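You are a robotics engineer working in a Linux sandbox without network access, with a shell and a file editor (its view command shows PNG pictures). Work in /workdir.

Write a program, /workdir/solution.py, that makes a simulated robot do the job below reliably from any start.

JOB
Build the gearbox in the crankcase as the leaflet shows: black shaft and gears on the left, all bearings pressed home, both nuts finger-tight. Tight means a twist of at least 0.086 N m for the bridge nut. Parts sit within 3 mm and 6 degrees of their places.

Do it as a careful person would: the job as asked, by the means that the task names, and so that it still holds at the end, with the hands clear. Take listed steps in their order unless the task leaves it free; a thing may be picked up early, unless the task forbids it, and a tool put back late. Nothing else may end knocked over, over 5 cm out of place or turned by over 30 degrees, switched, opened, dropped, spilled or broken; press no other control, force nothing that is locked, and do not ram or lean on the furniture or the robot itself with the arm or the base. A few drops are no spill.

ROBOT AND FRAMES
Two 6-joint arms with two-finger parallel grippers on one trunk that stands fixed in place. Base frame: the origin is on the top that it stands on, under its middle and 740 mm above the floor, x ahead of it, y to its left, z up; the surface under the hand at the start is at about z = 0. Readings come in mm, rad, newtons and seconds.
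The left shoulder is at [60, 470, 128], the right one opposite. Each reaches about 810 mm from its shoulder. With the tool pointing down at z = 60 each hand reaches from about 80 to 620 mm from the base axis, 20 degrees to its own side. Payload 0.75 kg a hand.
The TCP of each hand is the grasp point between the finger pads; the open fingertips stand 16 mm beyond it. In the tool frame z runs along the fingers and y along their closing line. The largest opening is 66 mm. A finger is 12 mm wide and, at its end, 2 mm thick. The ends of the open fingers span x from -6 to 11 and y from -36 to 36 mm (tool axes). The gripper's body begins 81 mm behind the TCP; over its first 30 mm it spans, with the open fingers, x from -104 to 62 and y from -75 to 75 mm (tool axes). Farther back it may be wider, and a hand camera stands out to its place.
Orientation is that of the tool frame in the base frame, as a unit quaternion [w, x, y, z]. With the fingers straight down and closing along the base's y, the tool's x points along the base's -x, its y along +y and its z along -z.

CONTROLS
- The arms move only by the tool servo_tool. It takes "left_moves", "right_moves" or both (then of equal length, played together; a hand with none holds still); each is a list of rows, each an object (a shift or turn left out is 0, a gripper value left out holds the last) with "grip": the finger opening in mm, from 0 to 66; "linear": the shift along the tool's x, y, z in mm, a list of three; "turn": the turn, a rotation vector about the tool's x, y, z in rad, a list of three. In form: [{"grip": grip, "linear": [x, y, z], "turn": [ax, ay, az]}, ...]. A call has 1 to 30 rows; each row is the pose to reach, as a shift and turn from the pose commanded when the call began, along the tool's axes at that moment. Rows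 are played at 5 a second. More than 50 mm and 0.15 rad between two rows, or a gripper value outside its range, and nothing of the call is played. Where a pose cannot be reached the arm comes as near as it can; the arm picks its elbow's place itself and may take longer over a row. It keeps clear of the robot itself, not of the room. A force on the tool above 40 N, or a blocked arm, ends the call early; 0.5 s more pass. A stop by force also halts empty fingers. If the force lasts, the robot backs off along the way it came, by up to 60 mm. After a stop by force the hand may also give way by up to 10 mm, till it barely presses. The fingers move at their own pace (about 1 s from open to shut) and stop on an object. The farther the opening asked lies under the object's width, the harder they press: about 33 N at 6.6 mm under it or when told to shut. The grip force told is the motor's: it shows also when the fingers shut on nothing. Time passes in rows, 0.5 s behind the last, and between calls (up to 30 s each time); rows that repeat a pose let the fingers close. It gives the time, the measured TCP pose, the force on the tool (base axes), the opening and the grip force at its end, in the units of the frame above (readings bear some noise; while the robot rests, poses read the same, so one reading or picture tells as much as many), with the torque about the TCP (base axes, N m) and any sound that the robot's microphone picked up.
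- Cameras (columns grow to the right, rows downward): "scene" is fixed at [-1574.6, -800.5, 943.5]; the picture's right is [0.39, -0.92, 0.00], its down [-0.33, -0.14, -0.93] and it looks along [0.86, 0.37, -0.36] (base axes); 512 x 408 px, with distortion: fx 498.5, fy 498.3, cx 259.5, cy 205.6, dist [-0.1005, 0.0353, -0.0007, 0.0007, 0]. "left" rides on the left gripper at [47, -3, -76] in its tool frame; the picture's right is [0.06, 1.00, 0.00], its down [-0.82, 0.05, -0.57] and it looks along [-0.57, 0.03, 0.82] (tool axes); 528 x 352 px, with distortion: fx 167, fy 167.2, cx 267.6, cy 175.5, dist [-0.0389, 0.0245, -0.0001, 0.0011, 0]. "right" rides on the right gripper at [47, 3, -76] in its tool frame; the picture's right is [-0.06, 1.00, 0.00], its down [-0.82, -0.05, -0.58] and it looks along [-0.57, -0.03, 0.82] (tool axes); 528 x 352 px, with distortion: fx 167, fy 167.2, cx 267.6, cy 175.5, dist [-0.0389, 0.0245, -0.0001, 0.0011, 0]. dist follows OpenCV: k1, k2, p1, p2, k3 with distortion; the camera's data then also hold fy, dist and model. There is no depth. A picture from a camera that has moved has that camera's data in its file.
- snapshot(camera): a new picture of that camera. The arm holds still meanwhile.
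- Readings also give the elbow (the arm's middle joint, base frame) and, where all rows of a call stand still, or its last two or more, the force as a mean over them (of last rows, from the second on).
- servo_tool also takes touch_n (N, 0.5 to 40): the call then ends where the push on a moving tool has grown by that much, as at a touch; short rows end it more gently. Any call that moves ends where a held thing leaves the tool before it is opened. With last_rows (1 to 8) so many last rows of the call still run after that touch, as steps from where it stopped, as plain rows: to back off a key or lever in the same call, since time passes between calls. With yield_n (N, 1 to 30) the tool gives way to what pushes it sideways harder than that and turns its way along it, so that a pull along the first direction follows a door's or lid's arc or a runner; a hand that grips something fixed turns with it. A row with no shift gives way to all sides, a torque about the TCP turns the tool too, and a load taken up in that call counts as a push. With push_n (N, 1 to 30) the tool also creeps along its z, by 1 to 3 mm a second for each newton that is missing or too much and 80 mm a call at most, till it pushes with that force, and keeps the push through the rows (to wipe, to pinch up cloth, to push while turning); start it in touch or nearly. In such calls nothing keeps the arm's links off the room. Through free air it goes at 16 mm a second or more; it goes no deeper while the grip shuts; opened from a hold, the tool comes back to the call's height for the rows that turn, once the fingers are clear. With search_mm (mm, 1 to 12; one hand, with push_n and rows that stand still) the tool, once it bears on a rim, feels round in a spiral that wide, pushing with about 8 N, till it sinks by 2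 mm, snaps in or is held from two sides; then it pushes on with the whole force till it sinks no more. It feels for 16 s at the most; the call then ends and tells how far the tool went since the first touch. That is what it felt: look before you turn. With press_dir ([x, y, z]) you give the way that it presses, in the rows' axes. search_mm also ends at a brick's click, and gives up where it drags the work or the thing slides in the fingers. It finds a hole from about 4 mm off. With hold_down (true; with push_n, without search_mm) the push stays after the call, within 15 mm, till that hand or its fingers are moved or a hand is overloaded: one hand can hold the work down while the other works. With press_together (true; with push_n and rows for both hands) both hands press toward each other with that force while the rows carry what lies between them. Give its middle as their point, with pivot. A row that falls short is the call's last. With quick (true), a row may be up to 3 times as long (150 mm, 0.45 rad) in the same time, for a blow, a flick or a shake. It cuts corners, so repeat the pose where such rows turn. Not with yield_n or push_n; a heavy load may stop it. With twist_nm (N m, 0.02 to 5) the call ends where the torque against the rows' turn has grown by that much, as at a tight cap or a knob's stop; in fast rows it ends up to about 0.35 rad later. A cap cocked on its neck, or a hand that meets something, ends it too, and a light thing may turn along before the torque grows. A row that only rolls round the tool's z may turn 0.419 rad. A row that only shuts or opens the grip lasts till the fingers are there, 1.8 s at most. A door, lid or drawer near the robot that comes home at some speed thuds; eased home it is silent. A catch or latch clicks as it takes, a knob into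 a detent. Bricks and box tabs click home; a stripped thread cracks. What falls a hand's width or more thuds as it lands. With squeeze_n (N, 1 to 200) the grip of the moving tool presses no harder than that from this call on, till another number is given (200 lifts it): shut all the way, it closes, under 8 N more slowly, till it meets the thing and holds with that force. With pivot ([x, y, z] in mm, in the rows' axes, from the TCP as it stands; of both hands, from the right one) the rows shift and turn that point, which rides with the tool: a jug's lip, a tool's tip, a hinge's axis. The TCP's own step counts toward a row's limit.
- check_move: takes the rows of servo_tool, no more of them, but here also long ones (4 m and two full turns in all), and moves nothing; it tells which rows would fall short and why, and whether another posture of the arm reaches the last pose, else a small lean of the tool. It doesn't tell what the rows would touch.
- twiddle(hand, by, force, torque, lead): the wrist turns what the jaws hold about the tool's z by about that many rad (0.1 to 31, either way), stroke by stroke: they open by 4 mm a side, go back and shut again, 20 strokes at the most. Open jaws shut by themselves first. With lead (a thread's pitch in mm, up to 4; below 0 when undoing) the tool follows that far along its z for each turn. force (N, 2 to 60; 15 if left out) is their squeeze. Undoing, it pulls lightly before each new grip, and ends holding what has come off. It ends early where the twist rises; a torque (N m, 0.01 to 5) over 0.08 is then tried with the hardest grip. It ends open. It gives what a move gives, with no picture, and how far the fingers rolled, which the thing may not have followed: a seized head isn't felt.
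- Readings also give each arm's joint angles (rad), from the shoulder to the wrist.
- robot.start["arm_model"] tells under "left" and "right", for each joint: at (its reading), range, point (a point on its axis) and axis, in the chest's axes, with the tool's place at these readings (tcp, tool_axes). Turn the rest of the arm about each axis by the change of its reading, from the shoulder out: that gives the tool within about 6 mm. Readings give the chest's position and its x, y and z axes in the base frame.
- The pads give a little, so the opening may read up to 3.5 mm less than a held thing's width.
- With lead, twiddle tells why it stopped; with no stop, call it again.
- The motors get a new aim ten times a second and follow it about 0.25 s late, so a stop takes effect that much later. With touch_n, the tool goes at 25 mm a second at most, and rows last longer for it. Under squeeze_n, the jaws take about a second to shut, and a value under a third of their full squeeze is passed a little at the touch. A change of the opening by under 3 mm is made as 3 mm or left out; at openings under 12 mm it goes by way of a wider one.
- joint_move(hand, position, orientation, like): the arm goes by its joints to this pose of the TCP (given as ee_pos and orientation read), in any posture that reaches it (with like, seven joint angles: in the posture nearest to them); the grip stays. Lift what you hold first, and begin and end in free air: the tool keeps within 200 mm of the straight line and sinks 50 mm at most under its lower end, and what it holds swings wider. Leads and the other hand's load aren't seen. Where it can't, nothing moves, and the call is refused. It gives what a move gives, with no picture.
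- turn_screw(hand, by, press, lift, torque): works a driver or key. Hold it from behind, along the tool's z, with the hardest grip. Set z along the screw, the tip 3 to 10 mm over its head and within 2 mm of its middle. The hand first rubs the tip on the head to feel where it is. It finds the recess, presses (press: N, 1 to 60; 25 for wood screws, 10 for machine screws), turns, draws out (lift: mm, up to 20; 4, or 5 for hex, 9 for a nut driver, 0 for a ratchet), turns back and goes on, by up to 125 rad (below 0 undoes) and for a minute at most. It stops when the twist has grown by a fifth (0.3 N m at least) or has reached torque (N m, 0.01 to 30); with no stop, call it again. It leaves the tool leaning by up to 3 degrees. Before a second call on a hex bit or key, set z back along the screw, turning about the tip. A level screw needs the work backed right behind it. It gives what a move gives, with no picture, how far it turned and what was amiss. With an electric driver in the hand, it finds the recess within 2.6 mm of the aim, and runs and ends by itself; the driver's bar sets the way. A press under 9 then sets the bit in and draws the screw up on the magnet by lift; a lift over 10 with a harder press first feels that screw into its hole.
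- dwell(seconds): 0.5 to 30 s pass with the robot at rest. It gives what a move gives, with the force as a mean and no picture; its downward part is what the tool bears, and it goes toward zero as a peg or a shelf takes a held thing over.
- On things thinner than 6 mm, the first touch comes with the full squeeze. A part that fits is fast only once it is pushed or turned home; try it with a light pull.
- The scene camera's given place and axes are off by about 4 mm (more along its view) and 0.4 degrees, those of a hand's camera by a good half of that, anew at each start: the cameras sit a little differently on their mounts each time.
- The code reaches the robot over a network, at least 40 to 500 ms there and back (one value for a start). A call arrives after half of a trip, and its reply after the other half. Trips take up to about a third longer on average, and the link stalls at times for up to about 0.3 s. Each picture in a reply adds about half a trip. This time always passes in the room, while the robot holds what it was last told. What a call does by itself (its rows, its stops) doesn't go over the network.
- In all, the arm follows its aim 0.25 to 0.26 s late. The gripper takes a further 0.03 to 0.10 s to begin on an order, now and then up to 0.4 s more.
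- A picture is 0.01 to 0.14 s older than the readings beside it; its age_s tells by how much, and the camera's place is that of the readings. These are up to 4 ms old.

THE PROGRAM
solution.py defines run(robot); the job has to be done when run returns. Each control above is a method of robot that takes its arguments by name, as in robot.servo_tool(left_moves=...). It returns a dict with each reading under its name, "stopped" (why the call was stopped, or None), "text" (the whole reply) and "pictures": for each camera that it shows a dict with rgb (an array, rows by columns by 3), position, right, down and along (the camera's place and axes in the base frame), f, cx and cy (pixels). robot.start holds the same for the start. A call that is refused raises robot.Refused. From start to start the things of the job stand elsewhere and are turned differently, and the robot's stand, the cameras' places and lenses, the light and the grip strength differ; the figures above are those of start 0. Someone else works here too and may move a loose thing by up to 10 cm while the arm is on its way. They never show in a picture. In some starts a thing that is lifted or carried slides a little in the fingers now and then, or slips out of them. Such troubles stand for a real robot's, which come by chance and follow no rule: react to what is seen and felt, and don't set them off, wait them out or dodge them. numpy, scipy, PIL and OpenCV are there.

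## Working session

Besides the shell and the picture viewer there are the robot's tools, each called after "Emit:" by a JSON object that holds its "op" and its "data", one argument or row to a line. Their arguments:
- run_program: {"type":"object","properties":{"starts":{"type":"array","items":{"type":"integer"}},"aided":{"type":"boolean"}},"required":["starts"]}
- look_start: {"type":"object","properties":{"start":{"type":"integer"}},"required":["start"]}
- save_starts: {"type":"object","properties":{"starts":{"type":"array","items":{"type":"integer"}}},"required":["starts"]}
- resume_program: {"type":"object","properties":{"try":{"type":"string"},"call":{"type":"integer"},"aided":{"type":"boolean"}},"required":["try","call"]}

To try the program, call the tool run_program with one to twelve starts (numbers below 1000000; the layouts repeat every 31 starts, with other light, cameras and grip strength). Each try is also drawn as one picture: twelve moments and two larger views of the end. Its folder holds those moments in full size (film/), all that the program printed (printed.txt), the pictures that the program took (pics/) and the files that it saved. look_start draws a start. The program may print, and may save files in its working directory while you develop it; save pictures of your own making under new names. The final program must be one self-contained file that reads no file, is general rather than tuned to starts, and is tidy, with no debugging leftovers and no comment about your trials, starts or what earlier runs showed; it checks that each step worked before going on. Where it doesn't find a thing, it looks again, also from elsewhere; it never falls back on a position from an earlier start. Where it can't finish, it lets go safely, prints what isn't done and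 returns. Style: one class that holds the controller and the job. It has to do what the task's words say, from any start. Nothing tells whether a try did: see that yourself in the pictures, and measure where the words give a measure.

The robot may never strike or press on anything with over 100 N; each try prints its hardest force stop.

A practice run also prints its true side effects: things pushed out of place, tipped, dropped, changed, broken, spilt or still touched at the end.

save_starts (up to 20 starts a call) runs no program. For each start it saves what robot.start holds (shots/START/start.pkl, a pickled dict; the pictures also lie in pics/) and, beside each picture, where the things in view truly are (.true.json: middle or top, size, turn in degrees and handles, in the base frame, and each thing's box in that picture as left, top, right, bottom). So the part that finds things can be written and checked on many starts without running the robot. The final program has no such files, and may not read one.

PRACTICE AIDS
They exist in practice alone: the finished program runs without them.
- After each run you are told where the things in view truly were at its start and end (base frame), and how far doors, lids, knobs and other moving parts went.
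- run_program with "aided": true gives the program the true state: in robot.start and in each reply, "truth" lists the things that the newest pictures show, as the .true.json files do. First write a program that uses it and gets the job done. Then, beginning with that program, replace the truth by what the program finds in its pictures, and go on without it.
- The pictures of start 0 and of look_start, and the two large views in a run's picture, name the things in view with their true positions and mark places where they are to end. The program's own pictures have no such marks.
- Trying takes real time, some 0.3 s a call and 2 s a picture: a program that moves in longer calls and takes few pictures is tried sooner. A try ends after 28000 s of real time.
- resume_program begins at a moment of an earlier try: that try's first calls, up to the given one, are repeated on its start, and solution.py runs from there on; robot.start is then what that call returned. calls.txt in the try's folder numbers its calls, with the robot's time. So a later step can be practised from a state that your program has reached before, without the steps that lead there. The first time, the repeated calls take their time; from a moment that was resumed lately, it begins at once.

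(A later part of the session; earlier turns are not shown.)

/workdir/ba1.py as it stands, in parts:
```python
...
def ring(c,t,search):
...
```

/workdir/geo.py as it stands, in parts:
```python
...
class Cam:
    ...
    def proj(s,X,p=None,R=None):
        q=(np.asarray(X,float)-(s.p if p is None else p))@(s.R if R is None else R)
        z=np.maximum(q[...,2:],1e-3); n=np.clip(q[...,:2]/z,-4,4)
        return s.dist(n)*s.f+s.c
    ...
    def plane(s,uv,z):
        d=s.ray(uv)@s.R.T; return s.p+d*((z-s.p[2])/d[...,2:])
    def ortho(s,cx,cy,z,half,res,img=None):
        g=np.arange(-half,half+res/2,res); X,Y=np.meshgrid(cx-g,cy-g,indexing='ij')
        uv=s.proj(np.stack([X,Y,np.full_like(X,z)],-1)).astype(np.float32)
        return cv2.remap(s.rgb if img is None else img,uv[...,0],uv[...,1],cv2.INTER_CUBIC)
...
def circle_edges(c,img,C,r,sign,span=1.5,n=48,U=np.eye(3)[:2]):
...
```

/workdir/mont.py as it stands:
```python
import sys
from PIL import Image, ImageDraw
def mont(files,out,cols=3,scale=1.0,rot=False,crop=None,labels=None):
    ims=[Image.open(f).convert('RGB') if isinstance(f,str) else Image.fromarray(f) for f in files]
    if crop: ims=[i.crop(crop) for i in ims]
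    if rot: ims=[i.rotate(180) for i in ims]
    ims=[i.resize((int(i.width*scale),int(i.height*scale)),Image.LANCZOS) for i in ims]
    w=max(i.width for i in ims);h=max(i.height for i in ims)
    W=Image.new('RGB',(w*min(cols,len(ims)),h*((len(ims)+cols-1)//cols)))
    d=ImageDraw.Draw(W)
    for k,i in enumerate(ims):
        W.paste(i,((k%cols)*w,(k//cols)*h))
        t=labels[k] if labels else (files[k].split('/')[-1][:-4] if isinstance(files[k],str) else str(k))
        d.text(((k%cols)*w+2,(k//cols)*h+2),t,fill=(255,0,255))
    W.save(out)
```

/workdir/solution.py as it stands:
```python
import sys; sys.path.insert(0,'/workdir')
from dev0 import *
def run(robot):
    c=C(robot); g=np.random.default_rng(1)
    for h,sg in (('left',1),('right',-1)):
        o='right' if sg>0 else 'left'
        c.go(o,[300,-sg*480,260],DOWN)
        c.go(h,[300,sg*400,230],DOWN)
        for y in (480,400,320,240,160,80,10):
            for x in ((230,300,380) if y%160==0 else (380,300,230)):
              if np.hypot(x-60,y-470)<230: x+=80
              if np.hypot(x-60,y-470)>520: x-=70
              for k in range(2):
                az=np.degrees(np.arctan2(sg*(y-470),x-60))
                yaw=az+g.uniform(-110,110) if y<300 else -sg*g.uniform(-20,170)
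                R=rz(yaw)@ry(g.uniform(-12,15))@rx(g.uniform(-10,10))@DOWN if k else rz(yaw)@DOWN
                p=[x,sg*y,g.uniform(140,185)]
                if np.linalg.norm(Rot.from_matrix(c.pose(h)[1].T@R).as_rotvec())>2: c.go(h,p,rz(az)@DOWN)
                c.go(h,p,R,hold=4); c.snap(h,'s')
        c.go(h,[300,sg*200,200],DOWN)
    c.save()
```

```bash
cd /workdir
cat > an8.py <<'E'
from geo import *
from mont import *
np.set_printoptions(linewidth=250,suppress=True)
import collections
def views():
    D=pickle.load(open('runs/005_start10/log.pkl','rb'));PR,n,X=pickle.load(open('v/ba.pkl','rb'))
    for l,pr,k in zip(D['log'],PR,n):
        if k>=3: c=Cam(l['pic']);c.p,c.R=pr;yield c,D['start']['truth'],l
    for r in ('runs/007_start7','runs/007_start2'):
        D=pickle.load(open(r+'/log.pkl','rb'));_,O=pickle.load(open(r+'/poses.pkl','rb'))
        for l,o in zip(D['log'],O):
            if o['n']>=3: c=Cam(l['pic']);c.p,c.R=o['p'],o['R'];yield c,D['start']['truth'],l
if __name__=='__main__':
  P=collections.defaultdict(list)
  for c,T,l in views():
    for t in T:
        if 'shaft' in t['name'] or 'bearing bridge'==t['name']: continue
        C=np.array([*t['centre'][:2],t['foot_top_z'][1]]);d=C-c.p;uv=c.proj(C)
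        if -d[2]/np.linalg.norm(d)>.7 and 40<uv[0]<490 and 20<uv[1]<135: P[t['name']].append(c.ortho(*C,36,.5))
  ims=[];lab=[]
  for k,v in P.items():
    print(k,len(v)); 
    for i in np.linspace(0,len(v)-1,12).astype(int): ims.append(v[i]);lab.append('')
  mont(ims,'v/a.png',cols=12,labels=lab,scale=.8)
E
python3 an8.py | tr '\n' ';'
```

```text
large bearing 79;small bearing 31;red ringed black gear 23;brass spacer 28;yellow ringed black gear 14;blue ringed black gear 21;white ringed silver gear 27;red ringed silver gear 26;blue ringed silver gear 13;yellow ringed silver gear 20;bridge nut 1;front sprocket 2;
```

View /workdir/v/a.png

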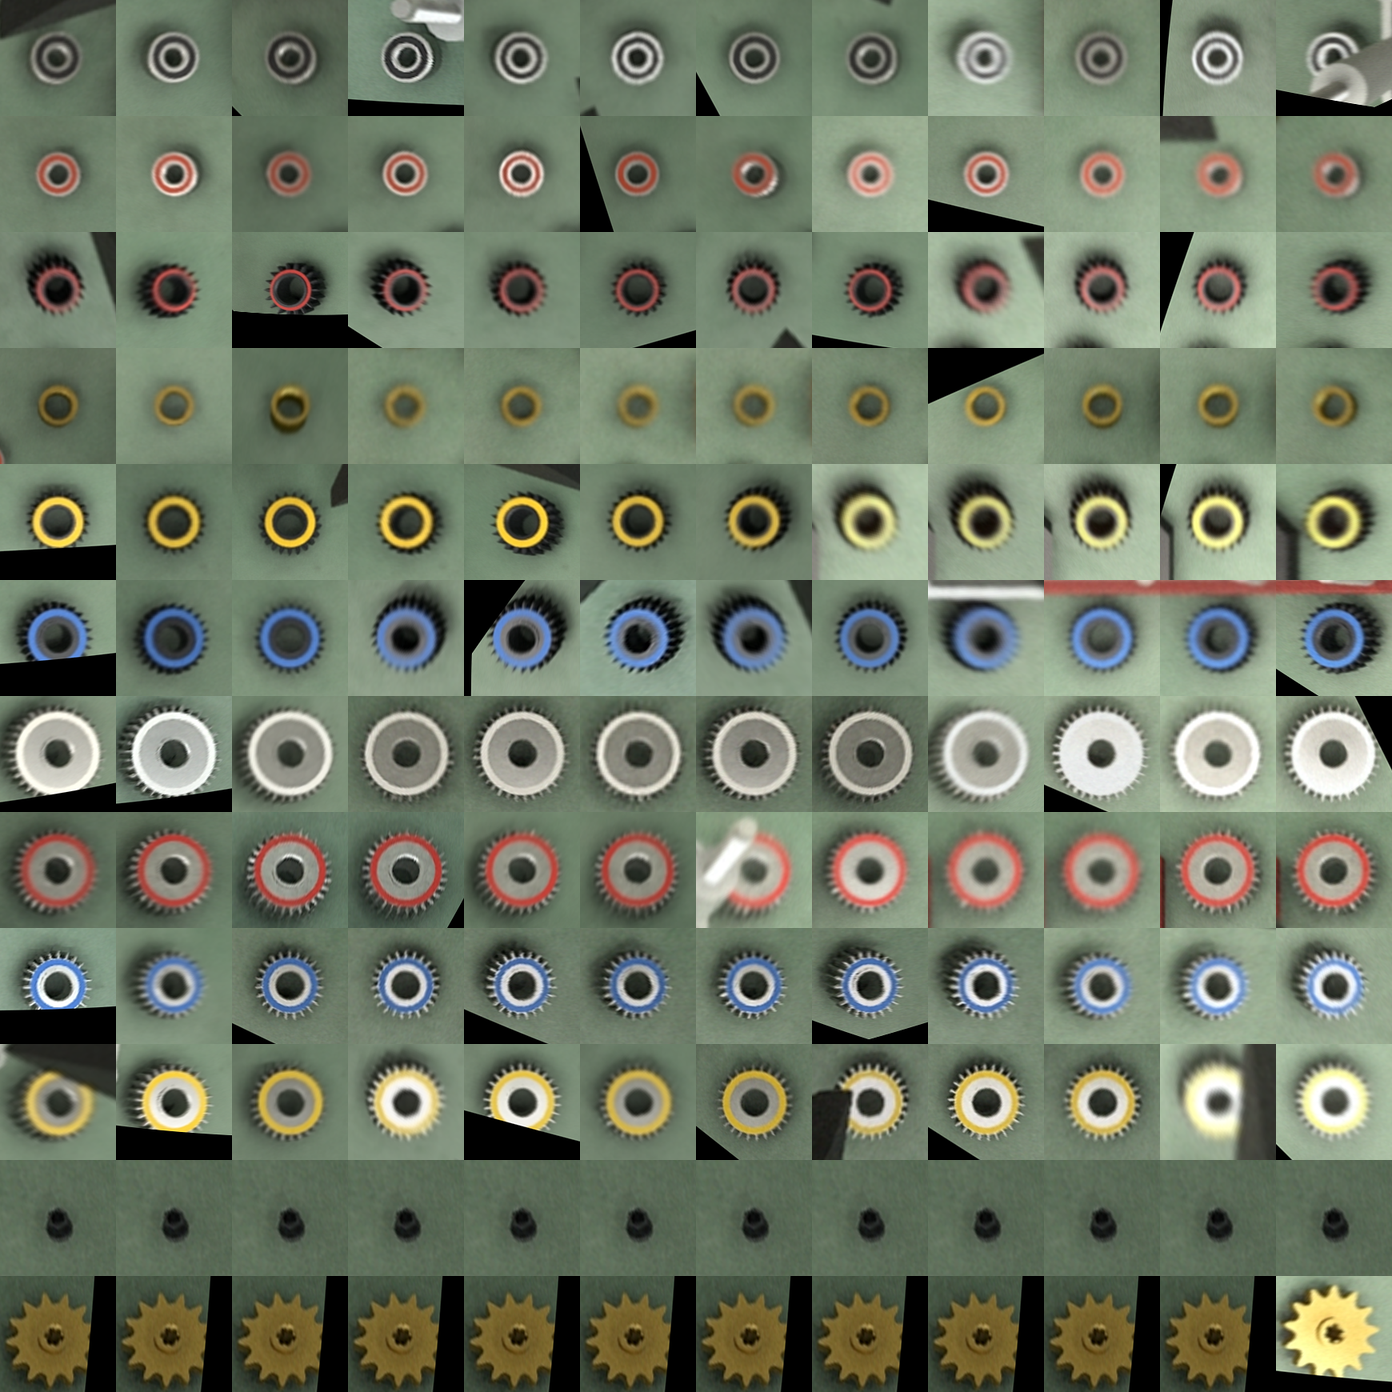

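```bash
cd /workdir; cat > an9.py <<'E'
from an8 import *
def feat(rgb):
    g=np.log(rgb.astype(np.float32)+20); F=np.dstack([g.mean(2),g[...,0]-g[...,1],g[...,2]-g[...,1]])
    s=cv2.GaussianBlur(F,(0,0),1.5); m=(s[...,1]<-.08)&(s[...,2]<-.04)&(s[...,2]>-.4)&(s[...,0]>4.2)
    t=np.median(F[m],0); m=((abs(s[...,1]-t[1])<.06)&(abs(s[...,2]-t[2])<.06)&(abs(s[...,0]-t[0])<.5)).astype(np.float32)
    w=cv2.GaussianBlur(m,(0,0),20)[...,None]; return F-(cv2.GaussianBlur(F*m[...,None],(0,0),20)+.02*t)/(w+.02),t
P=collections.defaultdict(list);TT=[];ED=collections.defaultdict(list)
SP={'white ringed silver gear':((1,1,1),21.5,26),'red ringed silver gear':((1,-1,0),18.5,22.5),'yellow ringed silver gear':((.5,.5,-1),15.5,20),'blue ringed silver gear':((-1,0,1),13,17.5),
'red ringed black gear':((1,-1,0),10.5,13),'yellow ringed black gear':((.5,.5,-1),11,16),'blue ringed black gear':((-1,0,1),14,18.5),'large bearing':((-1,-1,-1),9,14),'small bearing':((1,-1,0),8,12),'brass spacer':((1,0,-1),9,12)}
g=np.arange(-72,73)*.5;r=np.hypot(*np.meshgrid(g,g))
for c,T,l in views():
    F,t=feat(c.rgb);TT.append(t)
    for t in T:
        if 'shaft' in t['name'] or 'bearing bridge'==t['name']: continue
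        C=np.array([*t['centre'][:2],t['foot_top_z'][1]]);d=C-c.p;uv=c.proj(C)
        if -d[2]/np.linalg.norm(d)>.75 and 40<uv[0]<490 and 45<uv[1]<125:
            o=c.ortho(*C,36,.5,F);P[t['name']].append([np.median(o[(r>=k-.5)&(r<k+.5)],0) for k in range(35)])
            if t['name'] in SP and np.linalg.norm(d)<250:
                w,a,b=SP[t['name']];im=c.rgb.astype(np.float32)@np.float32(w);o=[]
                for rr,sg in((a,1),(b,-1)):
                    uv,gg,dd=circle_edges(c,im,C,rr,sg,2);X=c.plane(uv,C[2])[:,:2]-C[:2]
                    if len(X)<30:break
                    s=least_squares(lambda x:np.linalg.norm(X-x[:2],axis=1)-x[2],[.01,.01,rr],loss='cauchy',f_scale=.2);o.append(s.x[2])
                if len(o)==2:ED[t['name']].append(o)
TT=np.array(TT);print(np.percentile(TT,[1,50,99],0).round(2))
for k,v in P.items():
    m=np.median(v,0);n=int({'b':20,'l':21,'s':19}.get(k[0],0) if 'gear' not in k and 'spro' not in k else 33 if 'white' in k or 'spro' in k else 29)
    print(k,len(v),np.median(ED[k],0).round(2) if ED[k] else '',np.std(np.mean(ED[k],1)).round(2) if ED[k] else '')
    for ch in range(3): print('  ',' '.join('%d'%round(10*x) for x in m[:n,ch]))
E
python3 an9.py
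```

```text
[[ 4.75 -0.16 -0.17]
 [ 4.96 -0.12 -0.15]
 [ 5.25 -0.1  -0.11]]
small bearing 22 [ 8.09 12.35] 0.06
   -7 -7 -7 -7 -7 -5 -1 2 2 1 -1 0 2 2 1 -1 -1 -1 -1
   0 0 1 1 1 1 2 2 3 5 6 5 4 2 2 1 0 0 0
   0 0 0 0 0 1 1 1 1 0 0 0 1 1 1 0 0 0 0
brass spacer 20 [ 7.94 12.41] 0.06
   -5 -5 -5 -5 -5 -5 -6 -5 -4 -2 -1 -1 -1 -2 -2 -1 -1 -1 -1 0
   0 0 0 0 0 1 1 2 2 2 2 2 2 1 1 0 0 0 0 0
   0 0 0 0 0 0 -1 -2 -3 -4 -4 -4 -3 -2 -1 0 0 0 0 0
red ringed black gear 16 [10.25 13.43] 0.05
   -8 -8 -8 -9 -9 -10 -11 -10 -8 -6 -3 -1 -1 -2 -5 -7 -5 -3 -1 -1 -1 0 0 0 0 0 0 0 0
   1 1 1 1 1 1 1 1 2 3 4 5 6 6 4 2 1 0 0 0 0 0 0 0 0 0 0 0 0
   1 1 1 1 1 1 1 1 1 1 1 1 1 1 1 0 0 0 0 0 0 0 0 0 0 0 0 0 0
yellow ringed black gear 8 [10.89 15.75] 0.08
   -8 -8 -8 -8 -8 -9 -10 -10 -8 -6 -4 0 2 2 2 1 -2 -6 -7 -5 -2 -1 -1 -1 -1 -1 0 0 0
   1 1 1 1 1 1 1 1 1 2 2 3 3 3 3 3 3 2 1 0 0 0 0 0 0 0 0 0 0
   0 0 0 0 0 1 1 1 0 -1 -2 -4 -5 -6 -6 -5 -5 -3 -1 0 0 0 0 0 0 0 0 0 0
blue ringed black gear 10 [13.32 18.45] 0.06
   -6 -6 -7 -7 -7 -8 -8 -9 -8 -6 -5 -4 -3 -2 -1 0 0 0 -2 -4 -7 -7 -4 -2 -1 -1 -1 -1 -1
   0 0 0 0 0 0 0 1 1 1 1 1 0 0 -1 -2 -2 -2 -1 -1 0 0 0 0 0 0 0 0 0
   0 0 0 0 0 1 1 1 1 1 2 2 3 4 4 5 5 5 4 4 2 1 0 0 0 0 0 0 0
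large bearing 55 [ 9.5  13.07] 0.04
   -8 -8 -8 -8 -8 -4 0 3 3 1 -2 -5 -5 -1 2 2 1 0 -1 -1 -1
   1 1 1 1 1 1 1 1 1 1 1 1 1 1 1 1 1 0 0 0 0
   1 1 0 0 0 1 1 1 1 1 1 1 1 1 1 1 1 0 0 0 0
red ringed silver gear 20 [18.11 22.68] 0.05
   -7 -7 -6 -6 -6 -6 -6 -5 -2 1 3 3 3 3 3 3 3 3 2 0 -1 -1 0 0 -1 -1 -1 -1 -2
   1 1 1 1 1 1 1 1 1 1 1 1 1 1 1 1 2 3 5 7 8 8 7 5 3 1 1 0 0
   0 0 0 0 0 0 0 0 1 1 1 1 1 1 1 1 1 1 1 1 1 1 1 1 1 0 0 0 0
white ringed silver gear 17 [21.61 26.18] 0.09
   -7 -7 -7 -7 -7 -7 -7 -6 -4 1 3 3 3 3 3 3 3 3 3 3 3 4 5 6 6 6 3 0 -2 -2 -1 -1 -1
   0 0 0 0 0 0 1 1 1 1 1 1 1 1 1 1 1 1 1 1 1 1 1 1 1 1 1 1 1 1 0 0 0
   0 0 0 0 0 0 0 0 0 1 1 1 1 1 1 1 1 1 1 1 1 1 1 1 1 1 1 1 0 0 0 0 0
yellow ringed silver gear 12 [15.56 19.78] 0.03
   -6 -7 -7 -7 -7 -7 -7 -6 -3 1 3 3 3 3 3 3 3 3 3 3 1 -1 -2 -2 -2 -2 -1 -1 -1
   0 0 0 0 0 0 0 1 1 1 1 1 1 1 1 2 2 3 3 2 2 2 1 1 0 0 0 0 0
   0 0 0 0 0 0 0 0 1 1 1 1 1 1 0 -1 -4 -6 -6 -5 -4 -2 0 0 0 0 0 0 0
blue ringed silver gear 7 [13.08 17.04] 0.03
   -8 -7 -7 -7 -7 -7 -8 -7 -5 1 5 5 5 3 0 0 0 1 0 -1 -1 -1 -1 -1 -1 -1 -1 0 0
   0 0 0 0 1 0 0 1 1 1 1 1 1 0 -1 -2 -2 -1 0 0 1 0 0 0 0 0 0 0 0
   0 0 0 0 0 0 0 0 0 1 1 1 2 3 4 5 5 3 2 1 1 0 0 0 0 0 0 0 0
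```

```bash
cd /workdir
cat > an10.py <<'E'
from geo import *
from mont import *
import json
ims=[]
for s,cy in ((7,150),(10,50),(1,None),(19,None),(16,None),(14,None),(11,None),(18,None)):
    D=pickle.load(open(f'shots/{s}/start.pkl','rb'));c=Cam(D['pictures']['scene'])
    T=json.load(open(f'shots/{s}/pics/000_scene.true.json'))['things']
    o=c.ortho(350,0,0,700,2)[130:570].copy()
    for y in range(-600,700,100): cv2.line(o,((700-y)//2,0),((700-y)//2,8),(255,0,255))
    for x in range(0,800,100): cv2.line(o,(0,(790-x)//2),(8,(790-x)//2),(255,0,255))
    for t in T:
        if 'main' in t['name']: cv2.circle(o,(int(700-t['centre'][1])//2,int(790-t['centre'][0])//2),8,(255,0,255))
    ims.append(o)
mont(ims,'v/a.png',cols=3,labels=['7','10','1','19','16','14','11','18'],scale=.9)
E
python3 an10.py
```

```text
(no output)
```

View /workdir/v/a.png

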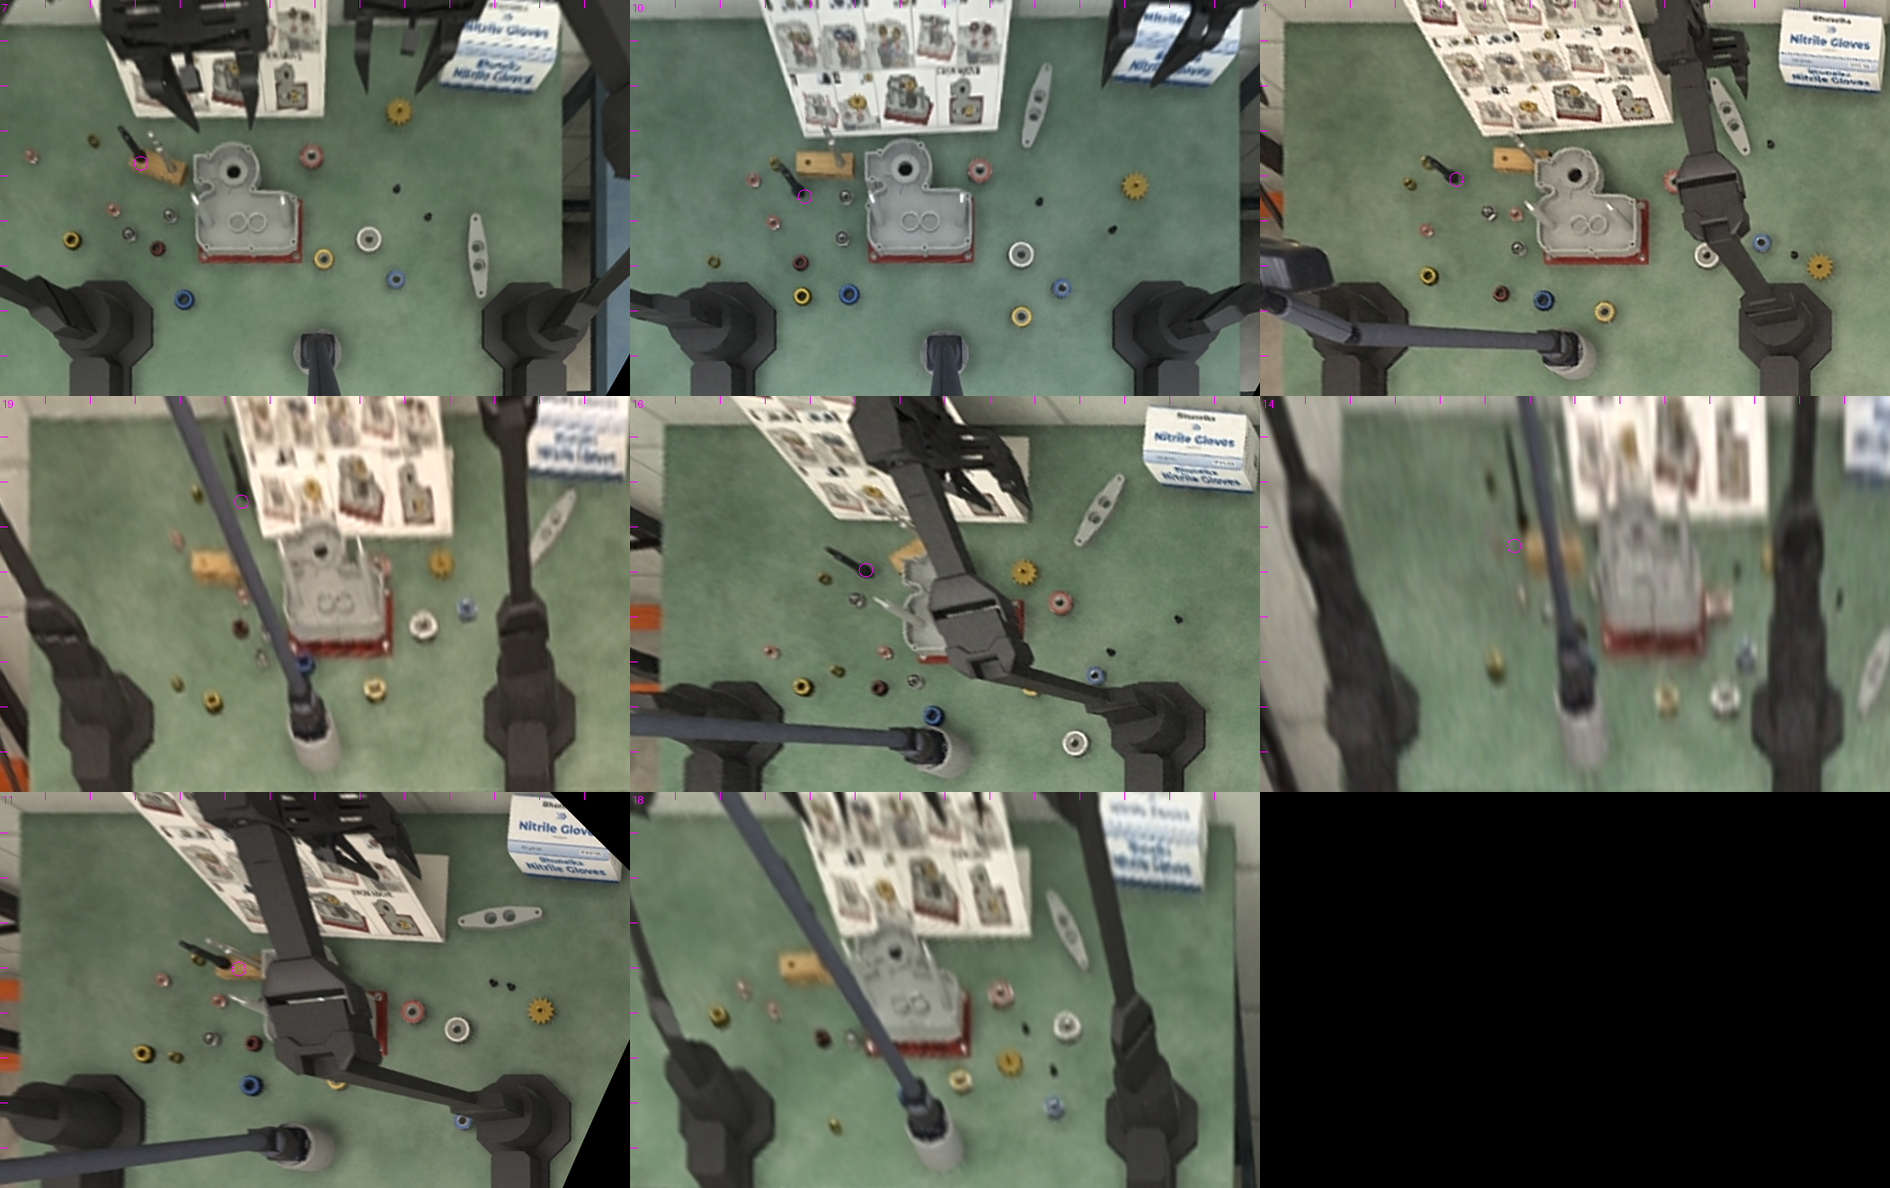

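```bash
cd /workdir
mkdir -p src; cat > src/10_head.py <<'E'
"""Builds the gearbox of the leaflet with two soft arms and their hand cameras.

The arms first calibrate themselves on the crankcase's bolt holes and on the parts that lie on the
bench. Each part is then found, picked up, measured in the fingers, brought to its place and checked.
Lengths are in mm; a pose is a 4 x 4 matrix in the base frame.
"""
from types import SimpleNamespace as Record

import cv2
import numpy as np
from scipy import ndimage
from scipy.spatial.transform import Rotation

X, Y, Z = np.eye(3)
DOWN = np.diag([-1.0, 1.0, -1.0])

# The robot.
JOINTS = [0, 1, 3, 4, 5, 6]
DEAD_BAND = np.array([4.0, 14.0, 12.0, 4.0, 5.0, 4.0]) / 1000
CALIBRATION_SPREAD = np.array([6, 6, 4, .008, .008] + [.05] * 6 + [2.5] * 3 + [.005] * 3)
TIP = 16.0
OPEN = 66.0

# The crankcase in its own frame: the origin is on the bench, midway between the two seats.
BOLT_HOLES = np.array([[-57.44, 82.94], [-59.05, -10.28], [-45.32, -98.83], [45.74, -98.47], [64.94, -12.23],
                       [148.95, -2.72], [134.92, 80.09], [81.12, 96.39], [26.31, 103.8]])
RIM_Z = 45.4
SEAT_Y, SEAT_Z = 20.58, 38.5
STUD_Y, STUD_Z, PILLAR_Z = 82.3, 124.0, 101.0

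# Colours against the bench: log brightness, log red over green, log blue over green.
HOLE, SHADE = (-.7, .03, .03), (-.1, 0, 0)
STEEL, WHITE, BLACK = (.3, .12, .13), (.6, .12, .13), (-.7, .1, .1)
RED, YELLOW, BLUE, BRASS = (-.1, .8, .1), (.25, .3, -.62), (0, -.22, .52), (-.1, .25, -.48)
GOLD, GOLD_TEETH = (.05, .3, -.45), (-.1, .13, -.2)
STEEL_TEETH, BLACK_TEETH = (-.12, .07, .06), (-.55, .05, .05)
COLOUR_WEIGHT = np.float32([1, 2, 2])
REDNESS, YELLOWNESS, BLUENESS = (1, -1, 0), (.5, .5, -1), (-1, 0, 1)
LIGHT, DARK = (.33, .33, .33), (-.33, -.33, -.33)


def round_part(radius, height, bands, ring=None, count=1):
    """bands: the top face's colours out to each radius; ring: colour axis and radii of its clearest band."""
    return Record(radius=radius, height=height, bands=bands, ring=ring, count=count)


def gear(radius, body, paint, axis, inner, outer):
    teeth = BLACK_TEETH if body == BLACK else STEEL_TEETH
    return round_part(radius, 12, [(8.6, HOLE), (inner, body), (outer, paint), (radius, teeth)],
                      (axis, inner, outer))


PARTS = {
    "large bearing": round_part(16, 10, [(5.8, HOLE), (9.5, STEEL), (13.1, BLACK), (16, STEEL)],
                                (DARK, 9.5, 13.07), 2),
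    "small bearing": round_part(14, 8, [(5.8, HOLE), (8.2, STEEL), (12.2, RED), (14, STEEL)],
                                (REDNESS, 8.09, 12.35), 2),
    "spacer": round_part(12, 8, [(8.3, (-.5, .03, 0)), (12.3, BRASS)], (YELLOWNESS, 7.94, 12.41), 2),
    "white gear": round_part(30.5, 12, [(8.6, HOLE), (21.6, STEEL), (26.2, WHITE), (30.5, STEEL_TEETH)],
                             (LIGHT, 8.6, 26.18)),
    "red silver gear": gear(27, STEEL, RED, REDNESS, 18.11, 22.68),
    "red black gear": gear(17.3, BLACK, RED, REDNESS, 10.25, 13.43),
    "yellow silver gear": gear(24.5, STEEL, YELLOW, YELLOWNESS, 15.56, 19.78),
    "yellow black gear": gear(20, BLACK, YELLOW, YELLOWNESS, 10.89, 15.75),
    "blue silver gear": gear(21.7, STEEL, BLUE, BLUENESS, 13.08, 17.04),
    "blue black gear": gear(22.5, BLACK, BLUE, BLUENESS, 13.32, 18.45),
    "sprocket": round_part(29.5, 8, [(4.5, HOLE), (23, GOLD), (29.5, GOLD_TEETH)]),
    "nut": round_part(8.5, 5, [(8.5, (-.9, .1, .13))], count=2),
}


E
cat > src/20_geometry.py <<'E'
def unit(vector):
    return vector / np.linalg.norm(vector, axis=-1, keepdims=True)


def turn(vector):
    return cv2.Rodrigues(np.asarray(vector, float))[0]


def turn_vector(matrix):
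    return Rotation.from_matrix(matrix).as_rotvec()


def pose(position=(0, 0, 0), axes=np.eye(3)):
    result = np.eye(4)
    result[:3, :3], result[:3, 3] = axes, position
    return result


def square(axes):
    u, _, vt = np.linalg.svd(np.array(axes, float).T)
    return u @ vt


def invert(frame):
    return pose(-frame[:3, 3] @ frame[:3, :3], frame[:3, :3].T)


def carry(frame, points):
    return np.asarray(points, float) @ frame[:3, :3].T + frame[:3, 3]


def shifted(frame, shift):
    return pose(frame[:3, 3] + shift, frame[:3, :3])


def nudged(frame, twist):
    """The frame, shifted by twist[:3] and turned about its own origin by twist[3:] (base axes)."""
    return pose(frame[:3, 3] + twist[:3], turn(twist[3:]) @ frame[:3, :3])


def difference(goal, frame):
    return np.r_[goal[:3, 3] - frame[:3, 3], turn_vector(goal[:3, :3] @ frame[:3, :3].T)]


def tool_pose(position, yaw, lean=0.0):
    """Fingers down, the camera looking along yaw; a positive lean points the fingers that way, too."""
    return pose(position, turn(Z * yaw) @ turn(-Y * lean) @ DOWN)


def wrap(angle, period=2 * np.pi):
    return (angle + period / 2) % period - period / 2


def circle(count):
    angles = np.arange(count) * 2 * np.pi / count
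    return np.c_[np.cos(angles), np.sin(angles), np.zeros(count)]


def chain(arm, angles):
    """The tool's pose at these joint angles, and each joint's axis and a point on it."""
    rotation, shift, axes, points = np.eye(3), np.zeros(3), [], []
    for axis, point, angle in zip(arm.axes, arm.points, angles - arm.zero):
        axes.append(rotation @ axis)
        points.append(rotation @ point + shift)
        rotation = rotation @ turn(axis * angle)
        shift = points[-1] - rotation @ point
    return pose(shift, rotation) @ arm.tool, np.array(axes), np.array(points)


def twists(axes, points, at):
    return np.c_[np.cross(axes, at - points), axes].T


def solve_chain(arm, goal, angles):
    """The joint angles near the given ones that reach the goal, or None."""
    angles = np.array(angles, float)
    for _ in range(25):
        tool, axes, points = chain(arm, angles)
        error = difference(goal, tool)
        if np.abs(error[:3]).max() < .005 and np.abs(error[3:]).max() < 2e-5:
            return angles
        step = np.linalg.lstsq(twists(axes, points, tool[:3, 3]), error, rcond=None)[0]
        angles += step / max(1, np.abs(step).max() / .5)
    return None


def mounting(arm):
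    """Where the arm's foot truly stands, against where it is said to."""
    tilt = turn(np.r_[arm.calibration[3:5], 0])
    return pose(arm.calibration[:3] + arm.shoulder - tilt @ arm.shoulder, tilt)


def true_tool(arm, angles):
    return mounting(arm) @ chain(arm, angles + arm.calibration[5:11])[0]


def true_mount(arm):
    return arm.mount @ pose(arm.calibration[11:14], turn(arm.calibration[14:]))


def true_camera(arm, angles):
    """The hand camera's pose, and how it moves with each figure of the calibration."""
    foot = mounting(arm)
    tool, axes, points = chain(arm, angles + arm.calibration[5:11])
    camera = foot @ tool @ true_mount(arm)
    slopes = np.zeros((6, len(arm.calibration)))
    slopes[:3, :3] = np.eye(3)
    slopes[:, 3:5] = twists(np.eye(3)[:2], carry(foot, arm.shoulder), camera[:3, 3])
    slopes[:, 5:11] = twists(axes @ foot[:3, :3].T, carry(foot, points), camera[:3, 3])
    slopes[:3, 11:14] = slopes[3:, 14:] = camera[:3, :3]
    return camera, slopes


E
cat > src/30_vision.py <<'E'
def distort(lens, points):
    k1, k2, p1, p2, k3 = lens.distortion
    x, y = points[..., 0], points[..., 1]
    r = x * x + y * y
    gain = 1 + r * (k1 + r * (k2 + r * k3))
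    return np.stack([x * gain + 2 * p1 * x * y + p2 * (r + 2 * x * x),
                     y * gain + p1 * (r + 2 * y * y) + 2 * p2 * x * y], -1)


def project(view, points):
    local = carry(invert(view.camera), points)
    flat = np.clip(local[..., :2] / np.maximum(local[..., 2:], 1e-3), -2.5, 2.5)
    return distort(view.lens, flat) * view.lens.focal + view.lens.centre


def sample(view, image, points, outside=0.0):
    pixels = project(view, points).astype(np.float32)
    return cv2.remap(image, pixels[..., 0], pixels[..., 1], cv2.INTER_CUBIC, borderValue=(outside,) * 3)


def in_sight(view, points):
    """Whether these points fall in the picture and clear of the fingers."""
    pixels = np.rint(project(view, points)).astype(int)
    rows, columns = view.clear.shape
    return view.clear[pixels[..., 1].clip(0, rows - 1), pixels[..., 0].clip(0, columns - 1)]


def rays_to(view, points):
    return unit(carry(invert(view.camera), points))


def on_plane(camera, rays, frame):
    """Where the camera's rays meet the frame's xy plane, in that frame."""
    local = invert(frame) @ camera
    rays = rays @ local[:3, :3].T
    return local[:3, 3] - rays * (local[2, 3] / rays[..., 2:])


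def grid(centre, half, step):
    steps = np.arange(-round(half / step), round(half / step) + 1) * step
    return np.asarray(centre, float) + np.stack(np.meshgrid(steps, steps, [0.0], indexing="ij"), -1)[:, :, 0]


def radii(half, step):
    return np.linalg.norm(grid((0, 0, 0), half, step), axis=2)


def correlate(image, kernel):
    return cv2.filter2D(image, -1, kernel.astype(np.float32), borderType=cv2.BORDER_CONSTANT)


def peaks(score, points, floor, apart):
    """The score's local maxima over the floor, best first, as (score, point) to a fraction of a cell."""
    found = []
    is_peak = (score == ndimage.maximum_filter(score, apart)) & (score > floor)
    for i, j in np.argwhere(is_peak[1:-1, 1:-1]) + 1:
        point = points[i, j].copy()
        for di, dj in ((1, 0), (0, 1)):
            before, here, after = score[i - di, j - dj], score[i, j], score[i + di, j + dj]
            point += (points[i + di, j + dj] - points[i, j]) * (after - before) / (4 * here - 2 * before - 2 * after + 1e-6)
        found.append((float(score[i, j]), point))
    return sorted(found, key=lambda entry: -entry[0])


def channel(view, axis):
    return view.rgb @ np.float32(axis)


def log_colours(rgb):
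    logs = np.log(rgb + 20)
    return np.dstack([logs.mean(2), logs[..., 0] - logs[..., 1], logs[..., 2] - logs[..., 1]])


def against_bench(rgb):
    """The picture's colours less those of the green bench around each pixel."""
    colours = log_colours(rgb)
    smooth = cv2.GaussianBlur(colours, (0, 0), 1.5)
    green = (smooth[..., 1] < -.08) & (smooth[..., 2] < -.04) & (smooth[..., 2] > -.45) & (smooth[..., 0] > 4.1)
    typical = np.median(colours[green], 0) if green.sum() > 300 else np.float32([4.9, -.14, -.15])
    bench = (np.abs(smooth - typical) < (.5, .06, .06)).all(2).astype(np.float32)[..., None]
    weight = cv2.GaussianBlur(bench, (0, 0), 20)[..., None]
    return colours - (cv2.GaussianBlur(colours * bench, (0, 0), 20) + .02 * typical) / (weight + .02)


def likeness(colours, pattern, window):
    """At each cell: the cosine between the colours under the window and the pattern, and their ratio."""
    colours, pattern = colours * COLOUR_WEIGHT, pattern * COLOUR_WEIGHT * window[..., None]
    common = sum(correlate(np.ascontiguousarray(colours[..., k]), pattern[..., k]) for k in range(3))
    power = np.maximum(correlate((colours ** 2).sum(2), window), 1e-3)
    own = (pattern ** 2).sum()
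    return common / np.sqrt(power * own), common / own


def round_parts_in(view, centre, half, kinds=PARTS, step=1.25):
    """The round parts that lie flat within a square, as (kind, score, middle of the top face)."""
    points = grid(np.add(centre, 9 * Z), half + 36, step)
    colours = sample(view, view.colours, points)
    usable = in_sight(view, points) & (unit(points - view.camera[:3, 3])[..., 2] < -.6)
    found = []
    for name in kinds:
        kind = PARTS[name]
        distance = radii(kind.radius + 5, step)
        pattern = np.full(distance.shape + (3,), SHADE, np.float32)
        for radius, colour in kind.bands[::-1]:
            pattern[distance < radius] = colour
        window = distance < kind.radius + (5 if name == "nut" else 2)
        score, strength = likeness(colours, cv2.GaussianBlur(pattern, (0, 0), 1.1 / step), window)
        whole = correlate(usable.astype(np.float32), window / window.sum()) > .9
        for value, point in peaks(score * whole * (strength > .5), points, .76, 9):
            top = pose(np.add(centre, Z * kind.height))
            found.append((name, value, carry(top, on_plane(view.camera, rays_to(view, point), top))))
    kept = []
    for name, value, point in sorted(found, key=lambda entry: -entry[1] - .002 * PARTS[entry[0]].radius):
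        if all(np.linalg.norm(point - other) > .8 * (PARTS[name].radius + PARTS[rival].radius)
               for rival, _, other in kept):
            kept.append((name, value, point))
    return kept


def edges(view, image, points, normals, span):
    """For each point: how far along its normal the image rises most steeply, and how steeply."""
    steps = np.arange(-span, span + .1, .25)
    values = sample(view, image, points[:, None] + normals[:, None] * steps[:, None])
    slopes = ndimage.gaussian_filter1d(values, 1.3, axis=1, order=1, mode="nearest") * 4
    rows, best = np.arange(len(points)), slopes[:, 1:-1].argmax(1) + 1
    before, here, after = slopes[rows, best - 1], slopes[rows, best], slopes[rows, best + 1]
    offsets = steps[best] + .25 * (after - before) / np.maximum(4 * here - 2 * before - 2 * after, 1e-6)
    sound = (here >= before) & (here >= after) & in_sight(view, points)
    return np.where(sound, offsets, 0), np.where(sound, here, 0)


def ring_rays(view, ring, frame, span=1.75, count=32):
    """Rays to the middle line of a coloured ring that lies about in the frame's xy plane."""
    axis, inner, outer = ring
    image, spokes = channel(view, axis), circle(count) @ frame[:3, :3].T
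    inside, rise = edges(view, image, frame[:3, 3] + spokes * inner, spokes, span)
    outside, fall = edges(view, image, frame[:3, 3] + spokes * outer, -spokes, span)
    contrast = np.minimum(rise, fall)
    good = (contrast > max(3, .35 * np.percentile(contrast, 80))) & (np.abs(inside + outside) < 1.5)
    middle = (inner + inside + outer - outside) / 2
    return rays_to(view, frame[:3, 3] + spokes * middle[:, None])[good]


def robust(errors, scale):
    return 1 / np.sqrt(1 + (errors / scale) ** 2)


def plane_slopes(camera, points, normals, up=Z):
    """How points seen on a plane move along their normals when the camera shifts and turns."""
    sight = points - camera[:3, 3]
    along = normals - up * ((normals * sight).sum(1) / (sight @ up))[:, None]
    return np.c_[along, np.cross(sight, along)]


def fit_ring(view, ring, frame, spread, spans=(2.5, 1.5, 1.5)):
    """The pose of a ring near the frame, or None; spread is the doubt in the frame (its own axes)."""
    radius, start, change = (ring[1] + ring[2]) / 2, frame, np.zeros(5)
    for span in spans:
        rays = ring_rays(view, ring, frame, span)
        if len(rays) < 12:
            return None
        for _ in range(4):
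            seen = on_plane(view.camera, rays, frame)
            errors = np.linalg.norm(seen, axis=1) - radius
            local = invert(frame) @ view.camera
            along = plane_slopes(local, seen, unit(seen))[:, :3]
            weights = robust(errors, .4) / .2
            slopes = np.r_[np.c_[along, np.cross(seen, along)[:, :2]] * weights[:, None], np.diag(1 / np.array(spread))]
            change += np.linalg.lstsq(slopes, np.r_[errors * weights, -change / spread], rcond=None)[0]
            frame = start @ pose(change[:3], turn(np.r_[change[3:], 0]))
    return frame if (np.abs(errors) < .45).sum() >= 12 else None


def dark_dots(view, centre, half, floor=.78):
    """Bolt holes: dark dots on a light ground, on the level of the centre."""
    points, distance = grid(centre, half + 7, .6), radii(6, .6)
    grey = sample(view, channel(view, LIGHT), points)
    window = distance < 6
    dot = cv2.GaussianBlur((distance > 2.6).astype(np.float32), (0, 0), 1.2)
    dot = (dot - dot[window].mean()) * window
    mean = correlate(grey, window / window.sum())
    spread = np.sqrt(np.maximum(correlate(grey * grey, window) - mean ** 2 * window.sum(), 1))
    common = correlate(grey, dot)
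    score = common / spread / np.linalg.norm(dot) * (common / (dot ** 2).sum() > .3 * mean + 10)
    inside = (np.abs(points - centre).max(2) < half + .7) & in_sight(view, points)
    return [point for _, point in peaks(score * inside, points, floor, 13)]


def refine_camera(view, rays, points, spread):
    """The camera's pose that puts the rays on the points, within spread of its present one; the misses."""
    change, level = np.zeros(6), pose(Z * points[0, 2])
    for _ in range(8):
        camera = nudged(view.camera, change)
        seen = carry(level, on_plane(camera, rays, level))
        misses = np.linalg.norm(seen - points, axis=1)
        weights = np.tile(robust(misses, max(.4, 2 * np.median(misses))) / .2, 2)
        slopes = np.vstack([plane_slopes(camera, seen, np.tile(axis, (len(seen), 1))) for axis in (X, Y)])
        errors = (points - seen)[:, :2].T.ravel()
        change += np.linalg.lstsq(np.r_[slopes * weights[:, None], np.diag(1 / np.array(spread))],
                                  np.r_[errors * weights, -change / spread], rcond=None)[0]
    return nudged(view.camera, change), misses


def match_bolt_holes(view, centre, half):
    """Finds the crankcase's pattern of holes unaided: its rough frame and {hole number: ray}, or None."""
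    dots = np.array(dark_dots(view, np.r_[centre[:2], RIM_Z], half)[:40]).reshape(-1, 3)
    seen, model = dots[:, :2] @ (1, 1j), BOLT_HOLES @ (1, 1j)
    guesses = []
    for a, b in zip(*np.triu_indices(len(model), 1)):
        scales = (seen[None] - seen[:, None]) / (model[b] - model[a])
        for i, j in np.argwhere((np.abs(np.log(np.abs(scales) + 1e-9)) < .25) & (np.abs(np.angle(scales)) < .8)):
            gaps = np.abs((model - model[a])[:, None] * scales[i, j] + seen[i] - seen)
            guesses.append((np.exp(-(gaps.min(1) / 9) ** 2).sum(), gaps))
    for _, gaps in sorted(guesses, key=lambda guess: -guess[0])[:8]:
        holes = np.flatnonzero(gaps.min(1) < 14)
        if len(holes) < 5:
            continue
        matches = gaps.argmin(1)[holes]
        scale, origin = np.polyfit(model[holes], seen[matches], 1)
        case = pose((origin.real, origin.imag, 0), turn(Z * np.angle(scale)))
        rays = rays_to(view, dots[matches])
        _, misses = refine_camera(view, rays, bolt_holes(case)[holes], [40] * 3 + [.15] * 3)
        if (misses < .8).sum() >= 5:
            return case, {hole: ray for hole, ray, miss in zip(holes, rays, misses) if miss < .8}
    return None


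def bolt_holes(case):
    return carry(case, np.c_[BOLT_HOLES, np.full(len(BOLT_HOLES), RIM_Z)])


def track_bolt_holes(view, case, reach):
    """{hole number: ray} for the holes that show within reach of where they should."""
    rays = {}
    for number, hole in enumerate(bolt_holes(case)):
        sight = hole - view.camera[:3, 3]
        if unit(sight)[2] < -.5 and np.linalg.norm(sight) < 380 and in_sight(view, hole):
            dots = dark_dots(view, hole, reach)
            if dots:
                rays[number] = rays_to(view, dots[0])
    return rays


E
cat > t_det.py <<'E'
import an8,time,collections,json
exec(''.join(open(f'src/{n}.py').read() for n in ('10_head','20_geometry','30_vision')))
NM={'brass spacer':'spacer','front sprocket':'sprocket','bridge nut':'nut','white ringed silver gear':'white gear'}
nm=lambda n:NM.get(n,n.replace(' ringed',''))
def mk(c):
    v=Record(camera=pose(c.p,c.R),lens=Record(focal=c.f,centre=c.c,distortion=c.d),rgb=c.rgb.astype(np.float32)); v.colours=against_bench(v.rgb)
    m=np.ones(c.rgb.shape[:2],np.uint8); cv2.fillPoly(m,[np.array([(0,175),(140,170),(215,135),(225,160),(160,352),(0,352)]),np.array([(528,175),(400,170),(312,130),(305,160),(380,352),(528,352)])],0); m[[0,-1]]=0;m[:,[0,-1]]=0; v.clear=m>0
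    return v
if __name__=='__main__':
  S=collections.defaultdict(list);F=collections.defaultdict(list);t0=time.time();n=0;E=[]
  for c,T,l in list(an8.views())[::2]:
    v=mk(c);n+=1
    R=round_parts_in(v,np.r_[c.p[:2],0],min(300,c.p[2]*1.2));used=set()
    for t in T:
        k=nm(t['name'])
        if k not in PARTS: continue
        C=np.r_[t['centre'][:2],PARTS[k].height]
        m=[i for i,r in enumerate(R) if r[0]==k and np.linalg.norm(r[2]-C)<6];used|=set(m)
        if m or (in_sight(v,C+circle(8)*PARTS[k].radius*1.3).all() and unit(C-c.p)[2]<-.7): S[k].append(R[m[0]][1] if m else 0)
        if m and PARTS[k].ring:
            f=fit_ring(v,PARTS[k].ring,pose(R[m[0]][2]),[3,3,.1,.002,.002]); E.append(9 if f is None else np.linalg.norm(f[:3,3]-C))
    for i,r in enumerate(R):
        if i not in used: F[r[0]].append((round(r[1],2),*r[2][:2].round().astype(int).tolist()))
  print((time.time()-t0)/n,np.percentile(E,[50,90,95,99]))
  for k in PARTS: print(k,len(S[k]),'miss',sum(s==0 for s in S[k]),np.percentile([s for s in S[k] if s] or [0],[0,10,50]).round(2),'false',len(F[k]),sorted(F[k])[::-1][:7])
E
python3 t_det.py
```

```text
0.725067915981763 [0.41472601 0.92006989 5.8440479  9.        ]
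large bearing 63 miss 14 [0.76 0.79 0.87] false 0 []
small bearing 21 miss 0 [0.88 0.9  0.94] false 4 [(0.95, 384, 594), (0.94, 442, 642), (0.92, 384, 414), (0.79, 386, 416)]
spacer 17 miss 0 [0.83 0.85 0.93] false 3 [(0.82, 418, 361), (0.81, 434, 254), (0.76, 574, 120)]
white gear 17 miss 0 [0.84 0.89 0.92] false 0 []
red silver gear 19 miss 0 [0.9  0.92 0.95] false 0 []
red black gear 15 miss 1 [0.8  0.82 0.86] false 0 []
yellow silver gear 14 miss 1 [0.76 0.78 0.87] false 0 []
yellow black gear 6 miss 1 [0.8  0.8  0.88] false 0 []
blue silver gear 8 miss 0 [0.76 0.81 0.88] false 0 []
blue black gear 10 miss 3 [0.81 0.85 0.92] false 0 []
sprocket 2 miss 0 [0.81 0.82 0.87] false 26 [(0.82, 417, 351), (0.82, 416, 351), (0.81, 416, 359), (0.81, 414, 343), (0.81, 413, 343), (0.8, 418, 352), (0.8, 418, 294)]
nut 7 miss 0 [0.88 0.89 0.92] false 635 [(0.94, 328, -179), (0.93, 338, -208), (0.93, 337, -208), (0.92, 338, -208), (0.92, 337, -207), (0.92, 329, -179), (0.92, 309, -246)]
```

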